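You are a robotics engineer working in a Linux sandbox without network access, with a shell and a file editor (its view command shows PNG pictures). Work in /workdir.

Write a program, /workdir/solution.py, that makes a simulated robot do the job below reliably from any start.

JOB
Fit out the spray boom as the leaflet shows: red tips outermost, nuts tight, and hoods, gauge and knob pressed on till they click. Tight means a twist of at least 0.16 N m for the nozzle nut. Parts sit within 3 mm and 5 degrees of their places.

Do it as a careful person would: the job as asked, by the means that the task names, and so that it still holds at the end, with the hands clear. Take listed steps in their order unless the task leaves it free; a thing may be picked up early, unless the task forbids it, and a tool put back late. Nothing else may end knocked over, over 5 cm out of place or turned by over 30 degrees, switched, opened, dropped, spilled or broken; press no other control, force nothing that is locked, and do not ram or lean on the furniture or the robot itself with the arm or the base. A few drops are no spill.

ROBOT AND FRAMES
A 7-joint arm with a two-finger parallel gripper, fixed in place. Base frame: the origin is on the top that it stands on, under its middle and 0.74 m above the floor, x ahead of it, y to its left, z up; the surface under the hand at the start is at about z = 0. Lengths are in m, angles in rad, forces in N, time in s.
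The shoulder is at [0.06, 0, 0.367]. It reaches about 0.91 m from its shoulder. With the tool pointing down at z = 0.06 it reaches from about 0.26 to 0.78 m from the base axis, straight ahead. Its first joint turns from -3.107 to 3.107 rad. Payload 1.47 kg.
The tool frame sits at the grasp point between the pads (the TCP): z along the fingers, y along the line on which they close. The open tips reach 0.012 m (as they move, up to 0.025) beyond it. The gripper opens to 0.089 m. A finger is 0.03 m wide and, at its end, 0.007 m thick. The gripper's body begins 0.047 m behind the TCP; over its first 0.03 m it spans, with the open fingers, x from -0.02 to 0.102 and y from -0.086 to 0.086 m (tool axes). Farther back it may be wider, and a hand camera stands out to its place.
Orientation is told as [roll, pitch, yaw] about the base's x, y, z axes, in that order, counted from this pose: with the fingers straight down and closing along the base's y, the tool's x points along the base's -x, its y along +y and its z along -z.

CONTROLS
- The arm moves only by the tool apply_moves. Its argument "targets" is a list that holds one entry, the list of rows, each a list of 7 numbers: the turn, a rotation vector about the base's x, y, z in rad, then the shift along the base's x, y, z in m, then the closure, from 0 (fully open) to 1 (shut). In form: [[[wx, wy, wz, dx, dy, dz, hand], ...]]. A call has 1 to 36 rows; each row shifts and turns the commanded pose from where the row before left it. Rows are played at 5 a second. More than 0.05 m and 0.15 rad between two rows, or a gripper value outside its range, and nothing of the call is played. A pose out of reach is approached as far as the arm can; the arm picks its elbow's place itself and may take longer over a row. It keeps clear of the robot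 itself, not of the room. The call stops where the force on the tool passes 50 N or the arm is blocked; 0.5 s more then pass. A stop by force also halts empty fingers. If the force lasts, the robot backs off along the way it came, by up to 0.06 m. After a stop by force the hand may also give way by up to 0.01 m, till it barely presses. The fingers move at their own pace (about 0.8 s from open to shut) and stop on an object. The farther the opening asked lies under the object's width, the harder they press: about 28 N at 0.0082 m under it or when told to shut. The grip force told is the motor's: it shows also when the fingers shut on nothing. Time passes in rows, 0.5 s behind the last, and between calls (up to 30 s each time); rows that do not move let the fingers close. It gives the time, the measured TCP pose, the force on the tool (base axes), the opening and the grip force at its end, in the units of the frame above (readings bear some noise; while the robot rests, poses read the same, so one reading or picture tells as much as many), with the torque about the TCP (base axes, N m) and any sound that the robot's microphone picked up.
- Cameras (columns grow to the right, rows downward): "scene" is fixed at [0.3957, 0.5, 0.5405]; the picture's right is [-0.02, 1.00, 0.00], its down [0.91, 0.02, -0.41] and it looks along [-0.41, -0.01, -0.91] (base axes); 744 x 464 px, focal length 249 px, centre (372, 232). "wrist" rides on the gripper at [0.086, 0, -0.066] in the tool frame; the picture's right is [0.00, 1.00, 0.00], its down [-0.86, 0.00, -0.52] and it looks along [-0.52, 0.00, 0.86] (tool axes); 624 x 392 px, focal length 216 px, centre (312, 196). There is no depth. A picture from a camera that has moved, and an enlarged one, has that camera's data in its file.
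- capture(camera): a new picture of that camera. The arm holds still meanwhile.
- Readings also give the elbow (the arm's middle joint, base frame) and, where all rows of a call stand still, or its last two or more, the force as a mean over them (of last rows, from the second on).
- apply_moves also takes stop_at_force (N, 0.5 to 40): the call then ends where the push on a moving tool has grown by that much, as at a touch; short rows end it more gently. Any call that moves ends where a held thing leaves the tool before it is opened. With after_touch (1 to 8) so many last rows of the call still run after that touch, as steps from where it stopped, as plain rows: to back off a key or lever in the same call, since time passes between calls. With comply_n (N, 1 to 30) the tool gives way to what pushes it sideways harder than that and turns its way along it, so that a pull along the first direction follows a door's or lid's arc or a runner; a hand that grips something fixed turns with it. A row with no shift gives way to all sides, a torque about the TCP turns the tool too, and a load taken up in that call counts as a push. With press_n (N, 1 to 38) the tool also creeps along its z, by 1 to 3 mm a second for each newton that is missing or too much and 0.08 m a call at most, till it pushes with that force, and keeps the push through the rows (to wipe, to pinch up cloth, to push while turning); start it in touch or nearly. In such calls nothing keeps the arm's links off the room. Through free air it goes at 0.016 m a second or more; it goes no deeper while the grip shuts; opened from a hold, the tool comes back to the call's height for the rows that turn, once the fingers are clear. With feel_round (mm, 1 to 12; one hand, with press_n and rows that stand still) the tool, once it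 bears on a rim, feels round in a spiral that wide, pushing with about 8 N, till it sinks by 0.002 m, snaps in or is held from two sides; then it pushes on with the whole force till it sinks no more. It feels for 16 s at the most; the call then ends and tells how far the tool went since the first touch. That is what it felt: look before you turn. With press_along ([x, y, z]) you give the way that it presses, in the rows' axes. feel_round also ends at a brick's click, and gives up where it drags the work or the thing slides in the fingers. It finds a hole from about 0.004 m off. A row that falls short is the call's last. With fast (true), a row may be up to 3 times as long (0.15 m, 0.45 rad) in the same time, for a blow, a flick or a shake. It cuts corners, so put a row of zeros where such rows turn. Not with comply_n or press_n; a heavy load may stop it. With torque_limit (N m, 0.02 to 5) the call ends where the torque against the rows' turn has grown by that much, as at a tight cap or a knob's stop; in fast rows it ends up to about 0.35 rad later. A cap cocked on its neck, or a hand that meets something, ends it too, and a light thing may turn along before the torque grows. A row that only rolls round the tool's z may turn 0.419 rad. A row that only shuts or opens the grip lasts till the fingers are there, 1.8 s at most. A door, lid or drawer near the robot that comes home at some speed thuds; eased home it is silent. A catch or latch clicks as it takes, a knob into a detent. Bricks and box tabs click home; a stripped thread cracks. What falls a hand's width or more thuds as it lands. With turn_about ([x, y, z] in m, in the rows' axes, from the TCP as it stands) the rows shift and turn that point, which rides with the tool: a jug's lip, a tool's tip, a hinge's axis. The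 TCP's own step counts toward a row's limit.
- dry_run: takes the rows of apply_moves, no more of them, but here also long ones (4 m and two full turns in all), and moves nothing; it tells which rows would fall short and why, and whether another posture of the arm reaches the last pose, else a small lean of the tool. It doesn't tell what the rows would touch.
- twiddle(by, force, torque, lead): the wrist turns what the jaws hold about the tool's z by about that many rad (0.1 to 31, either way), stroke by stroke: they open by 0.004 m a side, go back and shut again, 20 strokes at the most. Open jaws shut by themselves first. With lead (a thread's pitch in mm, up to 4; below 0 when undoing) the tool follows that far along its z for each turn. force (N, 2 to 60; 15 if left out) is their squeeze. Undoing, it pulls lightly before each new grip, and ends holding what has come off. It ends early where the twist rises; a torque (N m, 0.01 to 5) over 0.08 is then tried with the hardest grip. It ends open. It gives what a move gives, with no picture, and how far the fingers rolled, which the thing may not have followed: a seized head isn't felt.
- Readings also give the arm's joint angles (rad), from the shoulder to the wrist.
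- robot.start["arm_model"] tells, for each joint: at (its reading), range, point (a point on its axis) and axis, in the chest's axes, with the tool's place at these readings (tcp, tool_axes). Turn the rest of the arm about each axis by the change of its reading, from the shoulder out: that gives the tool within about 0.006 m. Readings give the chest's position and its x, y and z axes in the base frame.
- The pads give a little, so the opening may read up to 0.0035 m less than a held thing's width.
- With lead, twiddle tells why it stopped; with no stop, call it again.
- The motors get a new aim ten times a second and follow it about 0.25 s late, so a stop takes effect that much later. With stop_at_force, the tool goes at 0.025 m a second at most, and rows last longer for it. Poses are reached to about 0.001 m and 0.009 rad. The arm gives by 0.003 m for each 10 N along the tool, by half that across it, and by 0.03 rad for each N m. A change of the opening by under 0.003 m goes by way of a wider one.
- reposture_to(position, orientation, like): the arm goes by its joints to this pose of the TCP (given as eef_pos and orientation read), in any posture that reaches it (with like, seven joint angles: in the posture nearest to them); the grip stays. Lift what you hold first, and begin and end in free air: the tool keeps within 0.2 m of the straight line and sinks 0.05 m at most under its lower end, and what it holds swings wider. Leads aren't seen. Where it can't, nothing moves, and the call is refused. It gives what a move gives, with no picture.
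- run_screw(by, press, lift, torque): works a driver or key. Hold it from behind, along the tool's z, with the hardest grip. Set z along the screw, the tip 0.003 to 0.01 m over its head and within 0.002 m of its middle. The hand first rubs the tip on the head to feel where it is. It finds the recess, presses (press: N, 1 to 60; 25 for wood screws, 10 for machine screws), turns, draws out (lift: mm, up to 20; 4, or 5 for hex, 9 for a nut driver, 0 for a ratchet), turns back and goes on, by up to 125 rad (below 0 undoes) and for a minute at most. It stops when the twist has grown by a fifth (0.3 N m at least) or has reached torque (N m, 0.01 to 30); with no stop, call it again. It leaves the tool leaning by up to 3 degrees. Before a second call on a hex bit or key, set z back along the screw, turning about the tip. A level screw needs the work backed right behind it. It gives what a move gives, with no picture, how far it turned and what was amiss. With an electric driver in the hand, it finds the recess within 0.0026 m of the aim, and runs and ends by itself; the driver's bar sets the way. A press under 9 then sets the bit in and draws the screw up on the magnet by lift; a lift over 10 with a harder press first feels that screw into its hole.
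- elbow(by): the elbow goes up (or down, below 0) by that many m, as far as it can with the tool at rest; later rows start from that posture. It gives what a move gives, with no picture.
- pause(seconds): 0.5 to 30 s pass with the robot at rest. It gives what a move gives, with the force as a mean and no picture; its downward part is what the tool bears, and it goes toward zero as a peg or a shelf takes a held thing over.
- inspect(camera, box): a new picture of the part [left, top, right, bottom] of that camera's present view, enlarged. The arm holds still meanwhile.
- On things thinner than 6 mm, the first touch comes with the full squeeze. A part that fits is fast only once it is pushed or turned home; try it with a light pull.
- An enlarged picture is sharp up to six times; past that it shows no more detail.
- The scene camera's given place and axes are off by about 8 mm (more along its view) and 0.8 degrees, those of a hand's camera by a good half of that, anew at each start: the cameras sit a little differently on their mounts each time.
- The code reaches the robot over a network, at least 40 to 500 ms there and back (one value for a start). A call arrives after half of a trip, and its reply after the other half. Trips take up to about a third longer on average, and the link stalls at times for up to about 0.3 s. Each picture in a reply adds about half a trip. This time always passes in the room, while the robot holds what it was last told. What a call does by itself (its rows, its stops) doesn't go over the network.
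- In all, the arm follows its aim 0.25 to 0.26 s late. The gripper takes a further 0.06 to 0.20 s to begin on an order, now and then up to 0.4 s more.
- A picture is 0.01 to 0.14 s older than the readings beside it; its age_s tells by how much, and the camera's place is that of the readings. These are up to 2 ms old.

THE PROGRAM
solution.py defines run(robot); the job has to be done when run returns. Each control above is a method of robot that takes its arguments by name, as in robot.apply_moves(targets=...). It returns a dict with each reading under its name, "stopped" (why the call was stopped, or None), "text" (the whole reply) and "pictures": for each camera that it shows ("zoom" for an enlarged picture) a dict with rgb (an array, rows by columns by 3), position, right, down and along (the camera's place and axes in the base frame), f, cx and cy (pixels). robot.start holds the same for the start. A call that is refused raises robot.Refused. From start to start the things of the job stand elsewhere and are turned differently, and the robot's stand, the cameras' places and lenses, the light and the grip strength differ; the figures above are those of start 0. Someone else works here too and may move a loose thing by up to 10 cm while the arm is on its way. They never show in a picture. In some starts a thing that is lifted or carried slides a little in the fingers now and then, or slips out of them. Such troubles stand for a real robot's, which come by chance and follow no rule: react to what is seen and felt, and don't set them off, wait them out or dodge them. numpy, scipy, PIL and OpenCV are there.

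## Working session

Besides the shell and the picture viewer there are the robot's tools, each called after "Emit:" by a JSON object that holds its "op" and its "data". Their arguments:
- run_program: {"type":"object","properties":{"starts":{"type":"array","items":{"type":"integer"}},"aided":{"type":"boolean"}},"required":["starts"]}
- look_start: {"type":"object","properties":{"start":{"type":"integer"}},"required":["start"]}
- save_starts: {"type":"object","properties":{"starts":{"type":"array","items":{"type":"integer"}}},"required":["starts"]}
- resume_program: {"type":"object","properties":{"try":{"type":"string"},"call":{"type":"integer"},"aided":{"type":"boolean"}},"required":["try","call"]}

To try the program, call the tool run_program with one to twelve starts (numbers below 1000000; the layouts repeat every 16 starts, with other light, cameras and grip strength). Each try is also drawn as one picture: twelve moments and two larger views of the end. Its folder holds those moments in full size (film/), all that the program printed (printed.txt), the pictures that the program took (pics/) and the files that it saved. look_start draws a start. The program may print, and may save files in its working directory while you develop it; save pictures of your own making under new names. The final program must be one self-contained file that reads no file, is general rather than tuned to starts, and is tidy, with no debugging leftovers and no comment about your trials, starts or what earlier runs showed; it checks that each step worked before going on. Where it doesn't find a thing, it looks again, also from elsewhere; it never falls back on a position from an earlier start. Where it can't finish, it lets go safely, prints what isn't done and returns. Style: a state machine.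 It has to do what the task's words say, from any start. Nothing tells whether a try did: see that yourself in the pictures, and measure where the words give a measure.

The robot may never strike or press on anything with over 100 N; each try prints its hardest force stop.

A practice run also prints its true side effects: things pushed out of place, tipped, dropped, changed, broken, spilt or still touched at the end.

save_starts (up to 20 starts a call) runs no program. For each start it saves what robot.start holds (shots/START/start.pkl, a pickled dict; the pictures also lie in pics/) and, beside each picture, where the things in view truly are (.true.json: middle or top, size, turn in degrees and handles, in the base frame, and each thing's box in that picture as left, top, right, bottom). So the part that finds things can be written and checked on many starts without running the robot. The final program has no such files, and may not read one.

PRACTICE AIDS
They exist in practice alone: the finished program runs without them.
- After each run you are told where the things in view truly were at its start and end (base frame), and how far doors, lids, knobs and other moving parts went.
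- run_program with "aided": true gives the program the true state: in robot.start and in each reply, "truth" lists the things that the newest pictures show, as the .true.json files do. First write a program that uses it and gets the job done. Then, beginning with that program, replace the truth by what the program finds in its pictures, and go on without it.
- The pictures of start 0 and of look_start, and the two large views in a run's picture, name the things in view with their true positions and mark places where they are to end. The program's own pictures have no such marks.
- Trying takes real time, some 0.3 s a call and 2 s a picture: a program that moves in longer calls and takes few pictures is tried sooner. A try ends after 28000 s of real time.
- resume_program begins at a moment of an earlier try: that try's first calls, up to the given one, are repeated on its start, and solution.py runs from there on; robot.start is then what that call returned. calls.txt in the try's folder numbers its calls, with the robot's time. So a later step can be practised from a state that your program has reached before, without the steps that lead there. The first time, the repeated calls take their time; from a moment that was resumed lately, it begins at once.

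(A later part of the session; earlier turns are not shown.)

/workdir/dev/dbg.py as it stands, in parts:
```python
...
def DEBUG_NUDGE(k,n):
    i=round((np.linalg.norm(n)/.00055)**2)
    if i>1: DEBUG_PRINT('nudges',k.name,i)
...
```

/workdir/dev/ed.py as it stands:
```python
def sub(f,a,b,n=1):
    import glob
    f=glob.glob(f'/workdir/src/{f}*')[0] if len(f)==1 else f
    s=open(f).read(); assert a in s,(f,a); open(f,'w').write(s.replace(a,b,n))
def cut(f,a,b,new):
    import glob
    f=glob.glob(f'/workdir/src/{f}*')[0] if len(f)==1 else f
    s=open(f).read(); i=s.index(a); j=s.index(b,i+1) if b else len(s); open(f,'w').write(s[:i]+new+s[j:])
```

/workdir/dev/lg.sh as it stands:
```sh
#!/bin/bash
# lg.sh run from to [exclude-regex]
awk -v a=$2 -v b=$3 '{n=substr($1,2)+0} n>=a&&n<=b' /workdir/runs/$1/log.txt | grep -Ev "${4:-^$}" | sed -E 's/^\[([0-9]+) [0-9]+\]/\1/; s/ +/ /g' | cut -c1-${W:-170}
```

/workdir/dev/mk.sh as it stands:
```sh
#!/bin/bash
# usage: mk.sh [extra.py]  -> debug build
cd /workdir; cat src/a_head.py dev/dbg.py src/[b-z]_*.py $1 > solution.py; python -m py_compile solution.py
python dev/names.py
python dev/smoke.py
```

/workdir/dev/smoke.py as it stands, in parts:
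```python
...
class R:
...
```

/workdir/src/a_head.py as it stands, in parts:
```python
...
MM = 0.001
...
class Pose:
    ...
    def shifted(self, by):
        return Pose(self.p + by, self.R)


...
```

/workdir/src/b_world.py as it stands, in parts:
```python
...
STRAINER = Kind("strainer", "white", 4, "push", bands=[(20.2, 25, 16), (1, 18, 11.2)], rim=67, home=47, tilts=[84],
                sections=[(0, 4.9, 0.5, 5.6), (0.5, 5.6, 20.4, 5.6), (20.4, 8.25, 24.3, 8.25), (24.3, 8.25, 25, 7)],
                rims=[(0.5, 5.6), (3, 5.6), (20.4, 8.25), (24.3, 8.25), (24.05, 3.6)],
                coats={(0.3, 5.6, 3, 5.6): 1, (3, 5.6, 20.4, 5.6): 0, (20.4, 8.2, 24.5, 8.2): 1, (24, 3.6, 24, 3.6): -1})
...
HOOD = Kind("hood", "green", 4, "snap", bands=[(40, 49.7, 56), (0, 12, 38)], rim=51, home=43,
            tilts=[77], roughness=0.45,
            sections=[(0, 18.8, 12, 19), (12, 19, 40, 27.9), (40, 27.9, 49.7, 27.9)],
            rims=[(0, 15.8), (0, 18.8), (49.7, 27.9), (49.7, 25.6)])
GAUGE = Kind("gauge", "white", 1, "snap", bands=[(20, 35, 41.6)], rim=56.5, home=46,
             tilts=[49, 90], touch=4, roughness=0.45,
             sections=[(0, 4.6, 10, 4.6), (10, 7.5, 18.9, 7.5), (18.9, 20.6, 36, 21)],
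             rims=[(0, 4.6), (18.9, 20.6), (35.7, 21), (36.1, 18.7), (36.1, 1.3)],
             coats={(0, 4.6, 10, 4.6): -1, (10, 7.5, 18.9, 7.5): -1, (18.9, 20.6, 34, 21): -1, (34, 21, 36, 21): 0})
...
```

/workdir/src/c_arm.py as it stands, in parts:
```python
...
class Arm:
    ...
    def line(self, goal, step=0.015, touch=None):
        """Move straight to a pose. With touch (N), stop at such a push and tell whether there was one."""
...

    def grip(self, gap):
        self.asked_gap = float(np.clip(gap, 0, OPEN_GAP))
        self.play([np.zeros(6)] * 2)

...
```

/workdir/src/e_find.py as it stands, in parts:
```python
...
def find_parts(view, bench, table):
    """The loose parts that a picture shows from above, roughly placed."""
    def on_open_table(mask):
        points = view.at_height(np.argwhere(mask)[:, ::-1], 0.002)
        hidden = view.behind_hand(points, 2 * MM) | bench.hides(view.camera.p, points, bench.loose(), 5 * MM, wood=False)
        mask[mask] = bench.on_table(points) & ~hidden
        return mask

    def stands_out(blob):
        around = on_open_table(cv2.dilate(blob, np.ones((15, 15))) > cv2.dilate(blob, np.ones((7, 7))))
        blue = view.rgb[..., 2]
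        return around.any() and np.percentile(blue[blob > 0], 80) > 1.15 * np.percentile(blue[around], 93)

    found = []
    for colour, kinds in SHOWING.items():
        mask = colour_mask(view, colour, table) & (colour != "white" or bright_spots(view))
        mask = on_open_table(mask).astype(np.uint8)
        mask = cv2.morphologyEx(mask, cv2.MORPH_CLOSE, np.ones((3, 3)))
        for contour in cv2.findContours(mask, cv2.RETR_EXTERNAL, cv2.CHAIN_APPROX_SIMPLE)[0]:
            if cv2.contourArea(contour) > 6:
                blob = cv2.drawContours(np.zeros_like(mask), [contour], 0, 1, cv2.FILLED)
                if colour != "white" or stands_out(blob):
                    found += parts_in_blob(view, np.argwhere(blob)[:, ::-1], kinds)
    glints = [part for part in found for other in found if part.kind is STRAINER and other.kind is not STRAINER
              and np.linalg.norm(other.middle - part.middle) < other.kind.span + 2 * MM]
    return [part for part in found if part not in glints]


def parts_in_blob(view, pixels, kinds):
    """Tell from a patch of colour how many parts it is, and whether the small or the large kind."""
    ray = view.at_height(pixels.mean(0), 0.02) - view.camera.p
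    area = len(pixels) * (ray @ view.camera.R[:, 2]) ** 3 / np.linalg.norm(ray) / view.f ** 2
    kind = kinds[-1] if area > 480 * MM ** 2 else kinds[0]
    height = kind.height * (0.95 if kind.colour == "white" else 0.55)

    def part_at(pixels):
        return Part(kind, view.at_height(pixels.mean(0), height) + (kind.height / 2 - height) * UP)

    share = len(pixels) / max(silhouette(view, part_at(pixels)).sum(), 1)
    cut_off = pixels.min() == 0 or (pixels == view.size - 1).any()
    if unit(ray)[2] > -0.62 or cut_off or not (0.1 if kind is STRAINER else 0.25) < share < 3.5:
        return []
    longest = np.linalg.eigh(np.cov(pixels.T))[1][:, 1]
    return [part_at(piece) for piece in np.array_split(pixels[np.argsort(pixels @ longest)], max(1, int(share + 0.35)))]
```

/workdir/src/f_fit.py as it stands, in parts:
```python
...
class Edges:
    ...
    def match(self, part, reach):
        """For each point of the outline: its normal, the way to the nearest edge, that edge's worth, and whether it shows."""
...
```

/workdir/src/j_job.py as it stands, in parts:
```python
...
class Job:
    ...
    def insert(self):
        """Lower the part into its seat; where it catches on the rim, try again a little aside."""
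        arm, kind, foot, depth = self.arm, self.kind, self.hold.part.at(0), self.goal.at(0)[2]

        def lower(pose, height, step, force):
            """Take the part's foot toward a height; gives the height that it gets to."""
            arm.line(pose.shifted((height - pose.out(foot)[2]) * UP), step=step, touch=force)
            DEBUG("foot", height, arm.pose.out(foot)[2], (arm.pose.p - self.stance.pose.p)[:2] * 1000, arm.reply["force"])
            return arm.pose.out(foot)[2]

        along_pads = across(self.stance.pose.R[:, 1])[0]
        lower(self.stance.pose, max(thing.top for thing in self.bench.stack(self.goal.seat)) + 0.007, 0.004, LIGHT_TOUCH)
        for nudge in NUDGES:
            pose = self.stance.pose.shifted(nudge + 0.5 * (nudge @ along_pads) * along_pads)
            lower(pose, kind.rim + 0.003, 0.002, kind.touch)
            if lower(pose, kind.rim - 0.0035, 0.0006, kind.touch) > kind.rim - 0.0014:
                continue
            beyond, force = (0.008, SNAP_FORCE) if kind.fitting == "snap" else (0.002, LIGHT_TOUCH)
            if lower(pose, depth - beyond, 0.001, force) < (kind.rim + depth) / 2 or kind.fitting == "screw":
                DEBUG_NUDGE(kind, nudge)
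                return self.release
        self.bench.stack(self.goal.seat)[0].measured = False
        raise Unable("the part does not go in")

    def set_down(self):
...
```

View /workdir/v/a.png

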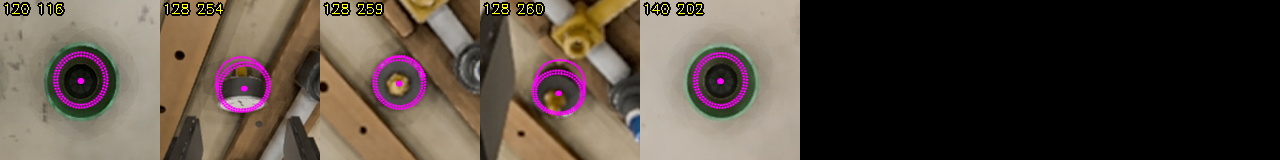

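```bash
cd /workdir && export OMP_NUM_THREADS=1 OPENBLAS_NUM_THREADS=1 && cat > /tmp/e.py <<'EOF'
import sys; sys.path.insert(0,'dev')
from ed import *
cut('e','    glints = [','def parts_in_blob','''    return [part for part in found if not any(is_glint_or_shade(part, other) for other in found)]


def is_glint_or_shade(part, other):
    """Whether a seeming part is only a bright spot on another, or the dark inside of a hood."""
    return (np.linalg.norm(other.middle - part.middle) < other.kind.span + 2 * MM
            and (part.kind is STRAINER and other.kind is not STRAINER or part.kind is GAUGE and other.kind is HOOD))


''')
EOF
python /tmp/e.py; for d in runs/017_* runs/018_* runs/025_*; do awk '/STEP/{k=$4} /== fasten/{f=1;next} f&&/== press/&&(k=="hood"||k=="gauge"||k=="knob"){printf "%s:%s ", FILENAME, k} /==/{f=0}' $d/log.txt; done; echo; (python dev/t42.py 017_start96 017_start97 017_start98 017_start99 017_start100 017_start101 018_start118 018_start120 > /tmp/a.txt & python dev/t42.py 017_start103 017_start104 017_start105 017_start107 017_start110 017_start111 018_start121 018_start122 > /tmp/b.txt; wait; cat /tmp/a.txt /tmp/b.txt)
```

```text
runs/025_start134/log.txt:hood runs/025_start135/log.txt:hood 
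017_start96 s0.0 s0.6 s0.1 s0.0 r0.5 r0.8 b0.9 b1.1(3s) n0.1 n0.1 n0.6 n0.6 h0.1 h0.1 h0.1 h0.1 g0.4 k0.1
017_start97 s0.0 s0.0 s0.0 s0.5 r1.0 r1.3 b1.0 b0.5 n0.1 n0.1 n0.1 n0.1 h0.1 h0.1 h0.1 h0.1 g0.1 k0.9(9s)
017_start98 s0.1 s0.0 s0.0 s0.0 r0.5 r0.9(5s) b0.9 b0.5 n0.1 n1.3(7s) n1.3(7s) n0.1 h0.1 h1.0 h0.1 h0.1 g0.1 k0.4
017_start99 s0.0 s0.4 s0.4 s0.0 r3.4(45s) r1.2 b1.5(20s) b0.5 n0.1 n0.4 n0.4 n0.1 h0.7 h0.1 h0.1 h0.1 g0.4 k1.1(6s)
017_start100 s1.2(4s) s0.1 s0.0 s0.4 r6.5 r0.5 b0.6 b0.5 n0.1 n0.6 n0.1 n0.5 h0.1 h0.1 h0.1 h0.4 g0.1 k0.4
017_start101 s0.0 s0.0 s0.0 s0.1 r6.5S(4s) r1.1 b0.9(9s) b0.5 n0.7 n0.1 n0.1 n0.6 h0.1 h0.1 h0.1 h0.1 g0.1 k0.9(3s)
018_start118 s0.1 s0.1 s0.2 s0.1 r1.0 r1.7(5s) b1.0 b0.5 n0.1 n0.1 n0.6 n0.6 h0.1 h0.1 h0.2 h0.1 g0.1 k0.4
018_start120 s0.5 s0.1 s0.5 s0.8 r0.5 r0.6 b2.1(16s) b0.6 n0.6 n0.1 n0.1 n0.1 h0.1 h0.1 h0.1 h1.3 g0.1 k0.1
017_start103 s0.0 s0.1 s0.0 s0.2 r0.7 r1.1 b1.6(8s) b0.5 n0.2 n0.1 n0.3 n0.6 h0.1 h0.1 h0.6 h0.1 g0.1 k0.2
017_start104 s0.7 s0.7 s0.0 s0.0
017_start105 s0.0 s0.0 s0.0 s0.3
017_start107 s0.0 s0.0 s0.0 s0.0 r7.2(3s) r0.5 b0.5 b0.5 n0.1 n0.1 n0.1 n0.1 h0.4 h0.1 h0.1 h0.1 g0.1 k0.1
017_start110 s0.9(11s) s0.3 s0.0 s0.0 r0.5 r0.5 b0.9 b1.2(3s) n0.1 n0.1 n0.1 n0.1 h0.1 h0.1 h0.2 h0.1 g0.5 k0.5
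017_start111 s0.0 s0.0 s0.6 s0.1 r0.8 r2.1(14s) b0.8(6s) b0.5 n0.1 n0.1 n1.3 n0.1 h0.1 h0.1 h0.1 h0.1 g0.1 k0.6
018_start121 s0.2 s0.1 s0.1 s0.3 r1.4 r4.7(58s) b0.5 b0.5 n0.3
018_start122 s0.2 s0.2 s0.6 s0.1 r1.1
```

```bash
cd /workdir && export OMP_NUM_THREADS=1 OPENBLAS_NUM_THREADS=1 && cat > /tmp/e.py <<'EOF'
import sys; sys.path.insert(0,'dev')
from ed import *
sub('j','''                DEBUG_NUDGE(kind, nudge)
                return self.release
''','''                DEBUG_NUDGE(kind, nudge)
                if kind.fitting != "snap" or "snap" in arm.sounds or arm.is_hemmed_in():
                    return self.release
                break
''')
sub('c','''    def grip(self, gap):''','''    def is_hemmed_in(self):
        """Whether what is held meets something on both sides."""
        middle = self.aim
        touches = [self.line(middle.shifted(side * middle.R[:, 1]), step=0.001, touch=2) for side in (0.005, -0.005)]
        self.line(middle)
        return all(touches)

    def grip(self, gap):''')
EOF
python /tmp/e.py; dev/mk.sh
```

```text
smoke ok
```

Emit:
{"op": "run_program", "data": {"starts": [200,201,202,195,196,197], "aided": true}}

```text
start 200: the program ran to its end; ended at 1397 s after 837 calls; force stops 0; side effects: none; picture: runs/026_start200/film.png
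truly, at the start (base frame, m): gauze strainer middle [0.274, 0.669, 0.013], turned -81.0 degrees; red spray tip middle [0.214, 0.386, 0.01], turned 156.0 degrees; gauze strainer middle [0.066, 0.654, 0.013], turned -170.0 degrees; blue spray tip middle [0.206, 0.432, 0.01], turned 120.0 degrees; gauze strainer middle [0.353, 0.548, 0.013], turned -132.0 degrees; blue spray tip middle [0.182, -0.02, 0.01], turned 73.0 degrees; gauze strainer middle [0.232, 0.496, 0.013], turned -7.0 degrees; red spray tip middle [0.06, 0.328, 0.01], turned -173.0 degrees; nozzle nut middle [0.235, 0.571, 0.011], turned 24.0 degrees; drift hood middle [0.468, 0.696, 0.025], turned 152.0 degrees; nozzle nut middle [0.199, 0.659, 0.011], turned -170.0 degrees; drift hood middle [0.357, 0.649, 0.025], turned -67.0 degrees; nozzle nut middle [0.182, -0.211, 0.011], turned -103.0 degrees; drift hood middle [0.391, -0.147, 0.025], turned -146.0 degrees; nozzle nut middle [0.235, -0.062, 0.011], turned 3.0 degrees; drift hood middle [0.289, -0.142, 0.025], turned 69.0 degrees
truly, at the end (base frame, m): red spray tip middle [0.281, 0.069, 0.077], turned 75.0 degrees; blue spray tip middle [0.28, 0.349, 0.077], turned 174.0 degrees; blue spray tip middle [0.28, 0.209, 0.077], turned 127.0 degrees; nozzle nut middle [0.28, 0.489, 0.069], turned 13.0 degrees; drift hood middle [0.28, 0.349, 0.068], turned 152.0 degrees; nozzle nut middle [0.28, 0.349, 0.069], turned 144.0 degrees; drift hood middle [0.28, 0.489, 0.068], turned -63.0 degrees; nozzle nut middle [0.281, 0.069, 0.069], turned -41.0 degrees; drift hood middle [0.28, 0.209, 0.068], turned -78.0 degrees; nozzle nut middle [0.28, 0.209, 0.069], turned 66.0 degrees; drift hood middle [0.281, 0.069, 0.068], turned 122.0 degrees;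 pressure gauge middle [0.28, 0.279, 0.064], turned -71.0 degrees; tap knob middle [0.36, 0.28, 0.065], turned 159.0 degrees; boom pipe middle [0.343, 0.279, 0.041], turned -90.0 degrees; leaflet middle [0.578, 0.397, 0.133], turned -89.0 degrees
[199] held off strainer [ 2.1 -0.9 -0.5] 8
[225] nudges strainer 10
[553] nudges nut 2
[596] nudges nut 2
[773] nudges gauge 2
The boom is fitted out.

start 201: the program ran to its end; ended at 1385 s after 803 calls; force stops 0; side effects: none; picture: runs/026_start201/film.png
truly, at the start (base frame, m): gauze strainer middle [0.42, 0.471, 0.013], turned 169.0 degrees; red spray tip middle [0.46, 0.199, 0.01], turned -53.0 degrees; gauze strainer middle [0.422, 0.359, 0.013], turned -154.0 degrees; blue spray tip middle [0.475, 0.396, 0.01], turned -6.0 degrees; gauze strainer middle [0.539, 0.414, 0.013], turned -80.0 degrees; blue spray tip middle [0.195, -0.248, 0.01], turned -178.0 degrees; gauze strainer middle [0.366, 0.292, 0.013], turned -104.0 degrees; nozzle nut middle [0.548, 0.297, 0.011], turned 47.0 degrees; drift hood middle [0.774, 0.312, 0.025], turned 13.0 degrees; nozzle nut middle [0.379, 0.149, 0.011], turned 13.0 degrees; drift hood middle [0.737, 0.208, 0.025], turned -150.0 degrees; nozzle nut middle [0.095, -0.307, 0.011], turned 31.0 degrees; drift hood middle [0.4, -0.299, 0.025], turned -103.0 degrees; nozzle nut middle [0.274, -0.289, 0.011], turned 98.0 degrees; drift hood middle [0.059, -0.236, 0.025], turned -51.0 degrees; pressure gauge middle [0.242, 0.196, 0.018], turned -97.0 degrees
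truly, at the end (base frame, m): blue spray tip middle [0.444, 0.12, 0.077], turned -32.0 degrees; blue spray tip middle [0.345, 0.021, 0.077], turned -113.0 degrees; red spray tip middle [0.246, -0.078, 0.077], turned -48.0 degrees; drift hood middle [0.444, 0.12, 0.068], turned 8.0 degrees; nozzle nut middle [0.444, 0.12, 0.069], turned 93.0 degrees; drift hood middle [0.543, 0.219, 0.068], turned -145.0 degrees; nozzle nut middle [0.246, -0.078, 0.068], turned 11.0 degrees; drift hood middle [0.246, -0.078, 0.068], turned 13.0 degrees; nozzle nut middle [0.345, 0.021, 0.068], turned 66.0 degrees; drift hood middle [0.345, 0.021, 0.068], turned 45.0 degrees; pressure gauge middle [0.395, 0.071, 0.064], turned -129.0 degrees; tap knob middle [0.452, 0.014, 0.065], turned -123.0 degrees; boom pipe middle [0.439, 0.026, 0.041], turned -135.0 degrees; leaflet middle [0.6, -0.116, 0.133], turned -137.0 degrees
pick: the part is not between the fingers
[155] forget strainer [0.365 0.292 0.013]
approach: no clear way for the arm
[750] nudges gauge 4
The boom is fitted out.

start 202: the program ran to its end; ended at 1542 s after 797 calls; force stops 0; side effects: none; picture: runs/026_start202/film.png
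truly, at the start (base frame, m): gauze strainer middle [0.323, 0.682, 0.013], turned -33.0 degrees; red spray tip middle [0.099, 0.249, 0.01], turned -66.0 degrees; gauze strainer middle [0.454, 0.563, 0.013], turned -17.0 degrees; blue spray tip middle [0.284, 0.034, 0.01], turned 134.0 degrees; gauze strainer middle [0.271, 0.499, 0.013], turned -22.0 degrees; blue spray tip middle [0.272, -0.036, 0.01], turned 6.0 degrees; gauze strainer middle [0.241, 0.324, 0.013], turned -19.0 degrees; red spray tip middle [0.136, 0.261, 0.01], turned 137.0 degrees; nozzle nut middle [0.155, 0.522, 0.011], turned 106.0 degrees; drift hood middle [0.396, 0.564, 0.025], turned -1.0 degrees; nozzle nut middle [0.389, 0.485, 0.011], turned -12.0 degrees; drift hood middle [0.039, 0.481, 0.025], turned -5.0 degrees; nozzle nut middle [0.212, -0.267, 0.011], turned 158.0 degrees; drift hood middle [0.337, -0.126, 0.025], turned 23.0 degrees; nozzle nut middle [0.52, -0.132, 0.011], turned -174.0 degrees; drift hood middle [0.379, -0.229, 0.025], turned -62.0 degrees
truly, at the end (base frame, m): blue spray tip middle [0.33, 0.249, 0.077], turned 178.0 degrees; blue spray tip middle [0.33, 0.109, 0.077], turned 31.0 degrees; red spray tip middle [0.33, -0.031, 0.077], turned 60.0 degrees; nozzle nut middle [0.33, 0.389, 0.068], turned -12.0 degrees; drift hood middle [0.33, 0.249, 0.068], turned -14.0 degrees; nozzle nut middle [0.33, 0.249, 0.069], turned -22.0 degrees; drift hood middle [0.33, 0.389, 0.068], turned -45.0 degrees; drift hood middle [0.33, -0.031, 0.068], turned 70.0 degrees; nozzle nut middle [0.33, 0.109, 0.068], turned 143.0 degrees; drift hood middle [0.33, 0.109, 0.068], turned -3.0 degrees; pressure gauge middle [0.33, 0.179, 0.064], turned 53.0 degrees; tap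 knob middle [0.41, 0.179, 0.065], turned -18.0 degrees; boom pipe middle [0.393, 0.179, 0.041], turned -90.0 degrees; leaflet middle [0.607, 0.174, 0.133], turned -89.0 degrees
[719] nudges gauge 2
pick: the part is not between the fingers
[744] forget knob [0.457 0.079 0.01 ]
The boom is fitted out.

start 195: the program ran to its end; ended at 1482 s after 899 calls; force stops 0; side effects: none; picture: runs/026_start195/film.png
truly, at the start (base frame, m): gauze strainer middle [0.602, 0.247, 0.013], turned 165.0 degrees; red spray tip middle [0.402, 0.071, 0.01], turned -4.0 degrees; gauze strainer middle [0.424, 0.33, 0.013], turned -140.0 degrees; blue spray tip middle [0.345, 0.23, 0.01], turned 35.0 degrees; gauze strainer middle [0.71, 0.204, 0.013], turned -79.0 degrees; blue spray tip middle [0.212, -0.094, 0.01], turned -145.0 degrees; gauze strainer middle [0.393, 0.248, 0.013], turned 20.0 degrees; red spray tip middle [0.152, -0.092, 0.01], turned 116.0 degrees; nozzle nut middle [0.413, 0.383, 0.011], turned -48.0 degrees; drift hood middle [0.695, 0.326, 0.025], turned 44.0 degrees; nozzle nut middle [0.495, 0.175, 0.011], turned 48.0 degrees; drift hood middle [0.776, 0.235, 0.025], turned -122.0 degrees; nozzle nut middle [0.34, -0.341, 0.011], turned -69.0 degrees; drift hood middle [0.187, -0.206, 0.025], turned 128.0 degrees; nozzle nut middle [0.088, -0.15, 0.011], turned -24.0 degrees; drift hood middle [0.167, -0.325, 0.025], turned -61.0 degrees
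truly, at the end (base frame, m): blue spray tip middle [0.481, 0.084, 0.077], turned -92.0 degrees; blue spray tip middle [0.381, -0.014, 0.077], turned -108.0 degrees; red spray tip middle [0.282, -0.113, 0.077], turned 103.0 degrees; nozzle nut middle [0.481, 0.085, 0.069], turned -92.0 degrees; drift hood middle [0.58, 0.183, 0.068], turned 61.0 degrees; drift hood middle [0.481, 0.085, 0.068], turned -125.0 degrees; nozzle nut middle [0.382, -0.014, 0.069], turned 14.0 degrees; drift hood middle [0.382, -0.014, 0.068], turned -178.0 degrees; nozzle nut middle [0.282, -0.113, 0.069], turned 80.0 degrees; drift hood middle [0.282, -0.113, 0.068], turned 15.0 degrees; pressure gauge middle [0.431, 0.035, 0.064], turned -50.0 degrees; tap knob middle [0.488, -0.022, 0.065], turned -22.0 degrees; boom pipe middle [0.475, -0.009, 0.041], turned -135.0 degrees; leaflet middle [0.603, -0.215, 0.133], turned -144.0 degrees
carry: no clear way for the arm
pick: the part is not between the fingers
[417] forget blue tip [0.345 0.23  0.01 ]
[584] held off nut [-0.6 -0.1 -3.8] 1
[692] held off hood [ 0.9  0.3 -4.5] 1
carry: the part has slipped out of the fingers
[840] nudges gauge 2
The boom is fitted out.

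start 196: the program ran to its end; ended at 1402 s after 762 calls; force stops 0; side effects: none; picture: runs/026_start196/film.png
truly, at the start (base frame, m): gauze strainer middle [0.556, -0.285, 0.013], turned -29.0 degrees; red spray tip middle [0.069, -0.491, 0.01], turned -62.0 degrees; gauze strainer middle [0.629, -0.307, 0.013], turned 144.0 degrees; blue spray tip middle [0.181, -0.21, 0.01], turned 29.0 degrees; gauze strainer middle [0.346, -0.231, 0.013], turned 65.0 degrees; blue spray tip middle [-0.226, -0.336, 0.01], turned -129.0 degrees; gauze strainer middle [0.385, -0.162, 0.018], turned -138.0 degrees; red spray tip middle [0.274, -0.12, 0.007], turned -2.0 degrees; nozzle nut middle [0.77, -0.181, 0.011], turned 40.0 degrees; drift hood middle [0.456, 0.022, 0.025], turned -140.0 degrees; nozzle nut middle [0.625, -0.362, 0.011], turned -87.0 degrees; drift hood middle [0.667, -0.163, 0.025], turned -37.0 degrees; nozzle nut middle [0.095, -0.222, 0.011], turned 52.0 degrees; drift hood middle [-0.005, -0.195, 0.025], turned -81.0 degrees; nozzle nut middle [-0.192, -0.409, 0.011], turned 83.0 degrees; drift hood middle [-0.07, -0.308, 0.025], turned -75.0 degrees
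truly, at the end (base frame, m): blue spray tip middle [0.21, -0.28, 0.077], turned 38.0 degrees; blue spray tip middle [0.35, -0.28, 0.077], turned -45.0 degrees; red spray tip middle [0.07, -0.279, 0.077], turned 59.0 degrees; nozzle nut middle [0.35, -0.28, 0.068], turned 55.0 degrees; drift hood middle [0.35, -0.28, 0.068], turned 170.0 degrees; nozzle nut middle [0.49, -0.28, 0.068], turned -179.0 degrees; drift hood middle [0.49, -0.28, 0.068], turned -52.0 degrees; nozzle nut middle [0.21, -0.28, 0.069], turned 68.0 degrees; drift hood middle [0.21, -0.28, 0.068], turned -36.0 degrees; nozzle nut middle [0.07, -0.279, 0.068], turned 30.0 degrees; drift hood middle [0.07, -0.279, 0.068], turned -51.0 degrees; pressure gauge middle [0.28, -0.28, 0.064], turned -138.0 degrees; tap knob middle [0.28, -0.36, 0.065], turned 161.0 degrees; boom pipe middle [0.28, -0.343, 0.041], turned 180.0 degrees; leaflet middle [0.344, -0.566, 0.133], turned -173.0 degrees
[126] changed strainer False
[129] forget strainer [ 0.556 -0.285  0.013]
The boom is fitted out.

start 197: the program ran to its end; ended at 1548 s after 770 calls; force stops 0; side effects: none; picture: runs/026_start197/film.png
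truly, at the start (base frame, m): gauze strainer middle [0.557, 0.158, 0.013], turned 88.0 degrees; red spray tip middle [0.335, -0.024, 0.007], turned 69.0 degrees; gauze strainer middle [0.668, 0.292, 0.013], turned 101.0 degrees; blue spray tip middle [0.508, 0.186, 0.01], turned -122.0 degrees; gauze strainer middle [0.322, 0.197, 0.013], turned -176.0 degrees; blue spray tip middle [0.207, -0.166, 0.01], turned -53.0 degrees; gauze strainer middle [0.648, 0.123, 0.013], turned 170.0 degrees; red spray tip middle [0.19, -0.251, 0.01], turned -46.0 degrees; nozzle nut middle [0.797, 0.17, 0.011], turned 162.0 degrees; drift hood middle [0.454, 0.303, 0.025], turned -18.0 degrees; nozzle nut middle [0.547, 0.219, 0.011], turned 131.0 degrees; drift hood middle [0.658, 0.208, 0.025], turned -75.0 degrees; nozzle nut middle [0.126, -0.19, 0.011], turned -179.0 degrees; drift hood middle [0.095, -0.416, 0.025], turned 79.0 degrees; nozzle nut middle [0.352, -0.469, 0.011], turned 167.0 degrees; drift hood middle [0.19, -0.384, 0.025], turned -55.0 degrees
truly, at the end (base frame, m): red spray tip middle [0.247, -0.218, 0.077], turned 132.0 degrees; blue spray tip middle [0.445, -0.021, 0.077], turned -149.0 degrees; blue spray tip middle [0.346, -0.12, 0.077], turned -51.0 degrees; nozzle nut middle [0.445, -0.021, 0.069], turned 144.0 degrees; drift hood middle [0.544, 0.078, 0.068], turned -48.0 degrees; drift hood middle [0.445, -0.021, 0.068], turned -103.0 degrees; nozzle nut middle [0.346, -0.12, 0.069], turned -120.0 degrees; drift hood middle [0.247, -0.219, 0.068], turned 115.0 degrees; nozzle nut middle [0.247, -0.219, 0.068], turned 178.0 degrees; drift hood middle [0.346, -0.12, 0.068], turned -7.0 degrees; pressure gauge middle [0.396, -0.071, 0.064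], turned -16.0 degrees; tap knob middle [0.452, -0.127, 0.065], turned 102.0 degrees; boom pipe middle [0.44, -0.115, 0.041], turned -135.0 degrees; leaflet middle [0.561, -0.285, 0.133], turned -136.0 degrees
The boom is fitted out.
```

```bash
cd /workdir; cp -r src src_v4; dev/lg.sh 026_start200 180 232 | head -60; grep -n -B6 -A14 "no clear way" runs/026_start201/log.txt runs/026_start195/log.txt | sed -E 's/^runs.026_start//; s/log.txt.[0-9]+.//; s/ +/ /g' | cut -c1-170
```

```text
184 proud 0.2849 [0.0, -0.2, 0.5]
185 == accept
185 == choose
185 STEP strainer ['nozzle 1', 'nozzle 2'] 1
185 == examine
185 == plan
185 plan strainer 0.5018
185 PLAN strainer -> nozzle 2 tilt 0->0 slant 0 foot [ 0. 0. 18.6] hc 0.04 lean 0 play 12 cost 0.46
185 == approach
190 fit strainer 1 [0.353 0.5475 0.0125] 0.7696 err [-0. -0.5 -0.5] tilt 0/0
191 == pick
193 pick miss [-0.0984 -0.1213 0.1082]
194 gap 0.0161 0.016 [ 3.4016 -2.1213 0.2082]
195 == carry
198 == align
199 HELD true-guess (tool) [ 2.1 -0.9 -0.5] tilt 8
199 !! held off strainer [ 2.1 -0.9 -0.5] 8
199 in hand [1.2593 0.0785 1.0625] 0.3119 err [ 0.1 -1.3 -1.5] tilt 0/8
199 == insert
200 foot 0.074 0.073 [0.0381 0.1497] [0.3, -0.5, 0.1]
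201 foot 0.07 0.0705 [-0.1619 -0.0503] [-0.5, -0.8, 0.8]
202 foot 0.0635 0.0664 [0.0381 0.0497] [0.4, -0.1, -0.5]
203 foot 0.07 0.0701 [0.0381 0.9497] [-0.4, -0.1, 0.1]
204 foot 0.0635 0.0669 [-0.2619 1.0497] [-0.3, -0.3, 0.8]
205 foot 0.07 0.0695 [-0.3619 -0.4503] [-0.6, -1.5, 0.6]
206 foot 0.0635 0.0654 [ 0.0381 -1.4503] [0.7, -0.2, 0.2]
207 foot 0.053 0.0643 [ 0.1381 -1.9503] [0.6, 0.1, -0.3]
208 foot 0.07 0.0703 [1.0381 1.2497] [-0.8, -1.4, 0.3]
209 foot 0.0635 0.0667 [0.2381 1.7497] [-0.5, 0.1, -0.1]
210 foot 0.07 0.0698 [-0.9619 -0.9503] [0.3, -0.4, 1.7]
211 foot 0.0635 0.0659 [-0.9619 -0.3503] [0.8, -0.1, 1.1]
212 foot 0.07 0.0695 [ 1.1381 -0.1503] [-0.5, 0.0, -0.6]
213 foot 0.0635 0.066 [ 1.2381 -0.8503] [0.5, 0.4, 0.4]
214 foot 0.07 0.0706 [0.0381 1.3497] [-0.1, 0.8, 0.5]
215 foot 0.0635 0.0666 [0.2381 1.9497] [0.1, 0.0, -0.4]
216 foot 0.07 0.0694 [-1.3619 -1.6503] [-0.3, 0.2, 0.9]
217 foot 0.0635 0.0655 [-1.3619 -1.7503] [-0.2, 0.0, 0.8]
218 foot 0.053 0.0654 [-1.0619 -1.5503] [1.6, -1.2, 1.6]
219 foot 0.07 0.0697 [1.9381 1.2497] [-0.5, 0.2, 0.7]
220 foot 0.0635 0.0666 [2.4381 1.1497] [0.1, 0.9, 0.3]
221 foot 0.07 0.0693 [-2.1619 0.5497] [0.4, -0.1, 0.4]
222 foot 0.0635 0.0661 [-1.8619 -0.1503] [-0.7, -0.1, 1.4]
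223 foot 0.07 0.0701 [ 0.3381 -2.8503] [0.3, 0.2, 0.0]
224 foot 0.0635 0.0637 [ 0.5381 -1.8503] [-0.4, 0.3, 0.4]
225 foot 0.053 0.0542 [ 0.4381 -1.7503] [-1.5, -0.5, 0.3]
225 !! nudges strainer 10
225 == release
227 == check
228 fit strainer 1 [0.2805 0.2101 0.0601] 0.8934 err [-0.5 0.1 0.1] tilt 0/0
228 judge [ 0.2528 0.0312 -19.3633] 0.0494
228 == fasten
228 == press
201/[550 945] STEP nut ['nozzle 2'] 1
201/[550 945] == examine
201/[550 945] == plan
201/[550 945] plan nut 0.0518
201/[550 945] PLAN nut -> nozzle 2 tilt 0->0 slant 0 foot [0. 0. 6.] hc 0.05 lean 0 play 12 cost 0.00
201/[550 945] == approach
201/[551 946] TROUBLE Unable('no clear way for the arm') [ 0.2474 -0.0771 0.1576] 0.04
201/[551 946] == recover
201/[553 951] == choose
201/[553 951] STEP nut ['nozzle 2'] 3
201/[553 951] == examine
201/[560 959] fit nut 2 [ 0.2742 -0.2894 0.0105] 0.8171 err [ 0.2 -0.4 -0.5] tilt 0/0
201/[560 959] == plan
201/[560 959] plan nut 0.0974
201/[560 959] PLAN nut -> nozzle 2 tilt 0->0 slant 0 foot [0. 0. 6.] hc 0.05 lean 0 play 12 cost 0.05
201/[560 959] == approach
201/[565 964] fit nut 1 [ 0.2744 -0.2893 0.0105] 0.8281 err [ 0.4 -0.3 -0.5] tilt 0/0
201/[566 964] == pick
201/[568 969] pick miss [-0.2982 -0.5155 -0.1729]
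201/[569 971] gap 0.0274 0.028 [-0.1982 0.6845 -0.1729]
201/[570 972] == carry
--
195/[291 348] == approach
195/[298 387] fit red tip 1 [ 0.1525 -0.0924 0.01 ] 0.805 err [ 0.5 -0.4 -0. ] tilt 0/0
195/[299 387] == pick
195/[301 391] pick miss [-0.541 -0.2226 -0.191 ]
195/[302 393] gap 0.0121 0.012 [-0.341 -0.1226 0.009 ]
195/[304 395] == carry
195/[304 395] TROUBLE Unable('no clear way for the arm') [ 0.1759 -0.0887 0.0812] 0.0121
195/[304 395] == recover
195/[305 397] == carry
195/[306 397] refused [-1.293 0.22 1.033 2.777 2.576 -0.52 -3.019] [-1.7964 0.1826 0.0002 2.4755 0.0032 0.693 0.0073] it found no way there; nothing moved
195/[307 397] refused [-1.293 0.22 1.033 2.777 2.576 -0.52 -3.019] [-1.5447 0.2013 0.5166 2.6262 1.2896 0.0865 -1.5059] it found no way there; nothing moved
195/[309 399] refused [-1.442 0.209 0.801 2.714 1.887 -0.218 -2.215] [-1.5447 0.2013 0.5166 2.6262 1.2896 0.0865 -1.5059] it found no way there; nothing moved
195/[315 407] == set_down
195/[318 414] == release
195/[321 418] == choose
195/[321 418] STEP red tip ['nozzle 1'] 3
195/[321 418] == examine
195/[328 424] fit red tip 2 [-0.015 -0.3251 0.01 ] 0.8217 err [-0. -0.1 -0. ] tilt 0/0
195/[328 424] == plan
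195/[328 424] plan red tip 0.5716
195/[328 424] PLAN red tip -> nozzle 1 tilt 0->0 slant 0 foot [0. 0. 8.8] hc 0.44 lean 0 play 12 cost 0.00
```

View /workdir/runs/026_start195/film.png

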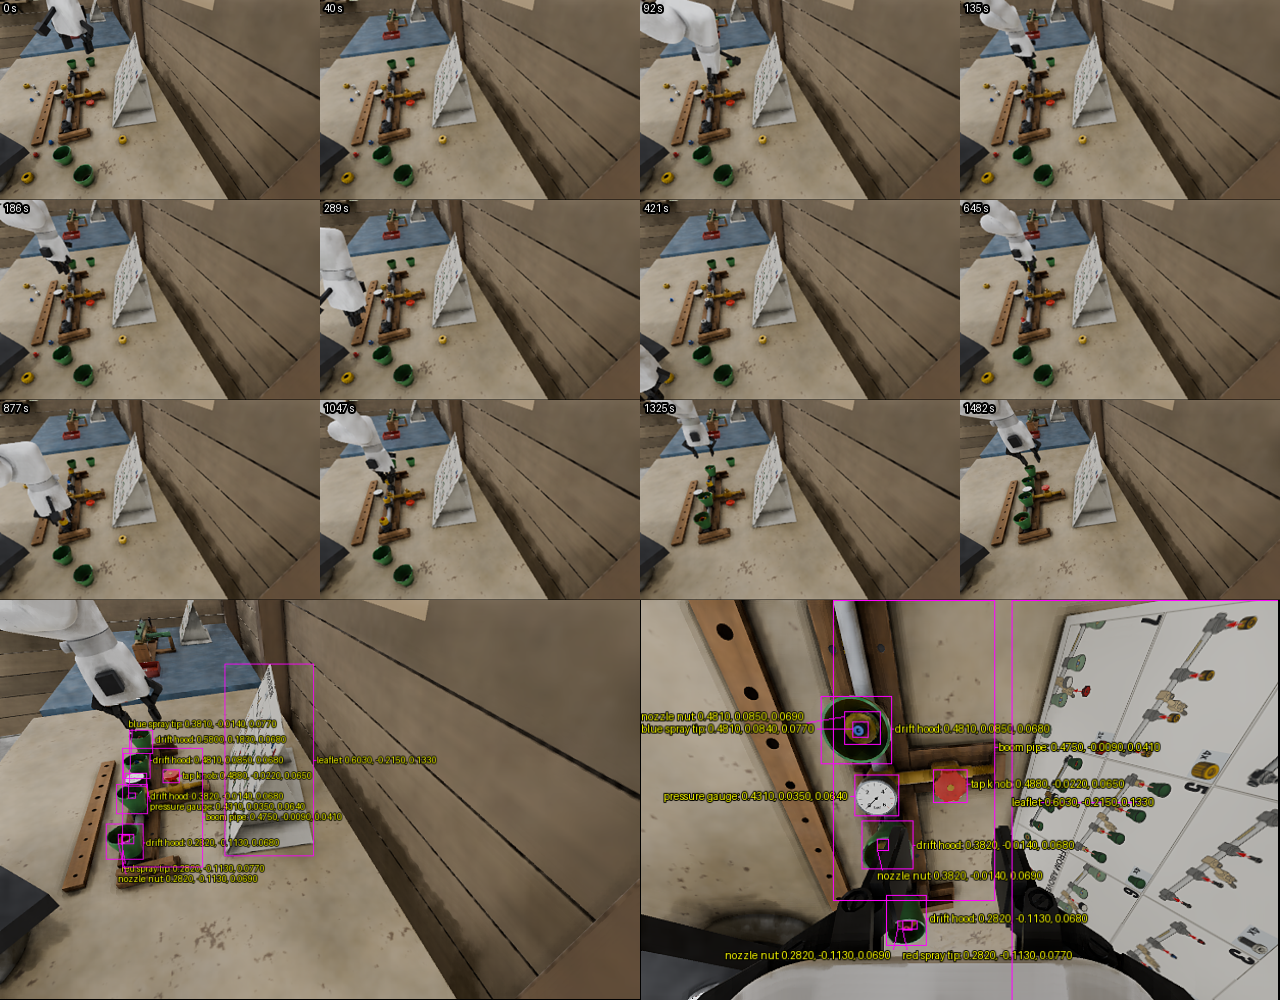

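```bash
cd /workdir && export OMP_NUM_THREADS=1 OPENBLAS_NUM_THREADS=1 && cat > dev/stats.py <<'EOF'
import re,glob,sys,numpy as np,collections
np.set_printoptions(suppress=True,precision=2,linewidth=200)
num=lambda s:np.array(list(map(float,re.findall(r'-?\d+\.?\d*(?:e-?\d+)?',s))))
G=collections.defaultdict(list)
for f in sorted(sum((glob.glob(f'runs/{a}*/log.txt') for a in sys.argv[1:]),[])):
    st=kind=''
    for l in open(f):
        m=re.match(r'\[(\d+) \d+\] (.*)',l)
        if not m: continue
        c,t=m.groups()
        if t.startswith('=='): st=t[3:]
        if t.startswith('STEP'): kind=t.split('[')[0][5:].split()[-1]
        if t.startswith('gap'):
            d=np.linalg.norm(num(t)[2:5]); G['gripshift'].append(d)
            if d>2: print(f[5:18],c,t)
        if t.startswith('fit'):
            s=num(t.split(']')[1])[0]; k=t.split('[')[0].split()[-2]; G[f'score {st} {k}'].append(s)
            if 'err' in t and s>.48: G[f'err {st} {k}'].append(np.linalg.norm(num(t.split('err')[1])[:2]))
        if t.startswith('in hand'):
            G[f'score held {kind}'].append(num(t.split(']')[1])[0])
            if 'err' in t: G[f'err held {kind}'].append(np.linalg.norm(num(t.split('err')[1])[:2]))
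        if t.startswith('proud'): G[f'proud {kind}'].append(num(t)[0])
for k in sorted(G):
    if k.startswith('err'): continue
    e=G.get('err'+k[5:]); print(k,len(G[k]),np.percentile(G[k],[0,10,50,90,100]),*(('err',np.percentile(e,[50,90,100])) if e else ()))
EOF
python dev/stats.py 026; dev/lg.sh 026_start201 540 552; dev/lg.sh 026_start195 286 304
```

```text
026_start200/ 194 gap 0.0161 0.016 [ 3.4016 -2.1213  0.2082]
gripshift 113 [0.04 0.28 0.53 0.87 4.01]
proud nut 24 [0.2 0.4 0.7 0.8 1. ]
proud strainer 24 [-0.02  0.01  0.18  0.45  0.58]
proud tip 24 [-0.22  0.08  0.38  0.65  0.88]
score approach gauge 6 [0.87 0.87 0.88 0.89 0.9 ] err [0.54 0.72 0.78]
score approach hood 25 [0.82 0.84 0.87 0.89 0.93] err [0.41 0.7  0.85]
score approach knob 7 [0.64 0.67 0.7  0.72 0.74] err [0.49 0.66 0.7 ]
score approach nut 24 [0.75 0.77 0.82 0.85 0.86] err [0.5  0.94 1.21]
score approach strainer 26 [0.   0.77 0.82 0.85 0.88] err [0.45 0.69 1.14]
score approach tip 26 [0.71 0.79 0.85 0.87 0.9 ] err [0.43 0.71 1.  ]
score check gauge 6 [0.63 0.72 0.82 0.86 0.86] err [0.37 0.64 0.73]
score check hood 24 [0.53 0.59 0.87 0.92 0.94] err [0.43 3.3  3.75]
score check knob 6 [0.65 0.65 0.66 0.69 0.69] err [0.86 0.99 1.02]
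score check nut 24 [0.78 0.8  0.83 0.88 0.9 ] err [0.61 1.74 2.11]
score check strainer 24 [0.87 0.88 0.9  0.93 0.94] err [0.5  1.77 2.47]
score check tip 24 [0.71 0.81 0.84 0.88 0.89] err [0.71 0.97 1.26]
score examine gauge 6 [0.82 0.83 0.84 0.88 0.9 ] err [0.69 0.72 0.73]
score examine hood 25 [0.76 0.82 0.87 0.9  0.9 ] err [0.45 0.62 0.72]
score examine knob 10 [0.15 0.22 0.7  0.73 0.74] err [0.19 0.26 0.28]
score examine nut 25 [0.77 0.78 0.82 0.86 0.87] err [0.45 0.66 0.92]
score examine strainer 30 [0.15 0.62 0.77 0.84 0.88] err [0.36 0.59 0.81]
score examine tip 35 [0.   0.29 0.82 0.85 0.88] err [0.36 0.62 0.92]
score examine_seat gauge 1 [0.83 0.83 0.83 0.83 0.83]
score examine_seat hood 5 [0.87 0.88 0.89 0.92 0.93] err [0.41 0.63 0.64]
score examine_seat knob 4 [0.66 0.66 0.68 0.69 0.7 ]
score held gauge 6 [0.72 0.75 0.8  0.81 0.82] err [0.36 0.46 0.5 ]
score held hood 24 [0.65 0.8  0.84 0.87 0.88] err [0.41 0.67 2.02]
score held knob 6 [0.61 0.62 0.63 0.66 0.68] err [0.14 0.14 0.14]
score held nut 24 [0.53 0.54 0.58 0.64 0.71] err [0.41 1.15 1.3 ]
score held strainer 24 [0.31 0.55 0.64 0.71 0.75] err [0.41 0.61 1.3 ]
score held tip 24 [0.68 0.72 0.78 0.82 0.85] err [0.34 0.73 1.46]
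score inspect gauge 6 [0.84 0.85 0.86 0.89 0.9 ] err [0.45 0.62 0.71]
score inspect hood 24 [0.82 0.84 0.87 0.89 0.9 ] err [0.5  0.78 0.92]
score inspect knob 6 [0.61 0.62 0.66 0.68 0.68] err [0.78 0.97 1.02]
score survey post 36 [0.57 0.62 0.79 0.84 0.87]
541 screw 18.326 [ 0.2482 -0.077 0.0911]
542 > twiddle the twist at the wrist rose to the torque asked for None
542 screw 2.059 [ 0.2478 -0.0768 0.0907]
543 == press
549 proud 0.4006 [-0.5, 0.0, 0.6]
550 == accept
550 == choose
550 STEP nut ['nozzle 2'] 1
550 == examine
550 == plan
550 plan nut 0.0518
550 PLAN nut -> nozzle 2 tilt 0->0 slant 0 foot [0. 0. 6.] hc 0.05 lean 0 play 12 cost 0.00
550 == approach
551 TROUBLE Unable('no clear way for the arm') [ 0.2474 -0.0771 0.1576] 0.04
551 == recover
290 proud 0.5849 [0.0, -0.1, 0.2]
291 == accept
291 == choose
291 STEP red tip ['nozzle 1'] 1
291 == examine
291 == plan
291 plan red tip 3.344
291 PLAN red tip -> nozzle 1 tilt 0->0 slant -12 foot [-8.5 0. 9.5] hc 1.06 lean 12 play 12 cost 2.01
291 == approach
298 fit red tip 1 [ 0.1525 -0.0924 0.01 ] 0.805 err [ 0.5 -0.4 -0. ] tilt 0/0
299 == pick
301 pick miss [-0.541 -0.2226 -0.191 ]
302 gap 0.0121 0.012 [-0.341 -0.1226 0.009 ]
304 == carry
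304 TROUBLE Unable('no clear way for the arm') [ 0.1759 -0.0887 0.0812] 0.0121
304 == recover
```

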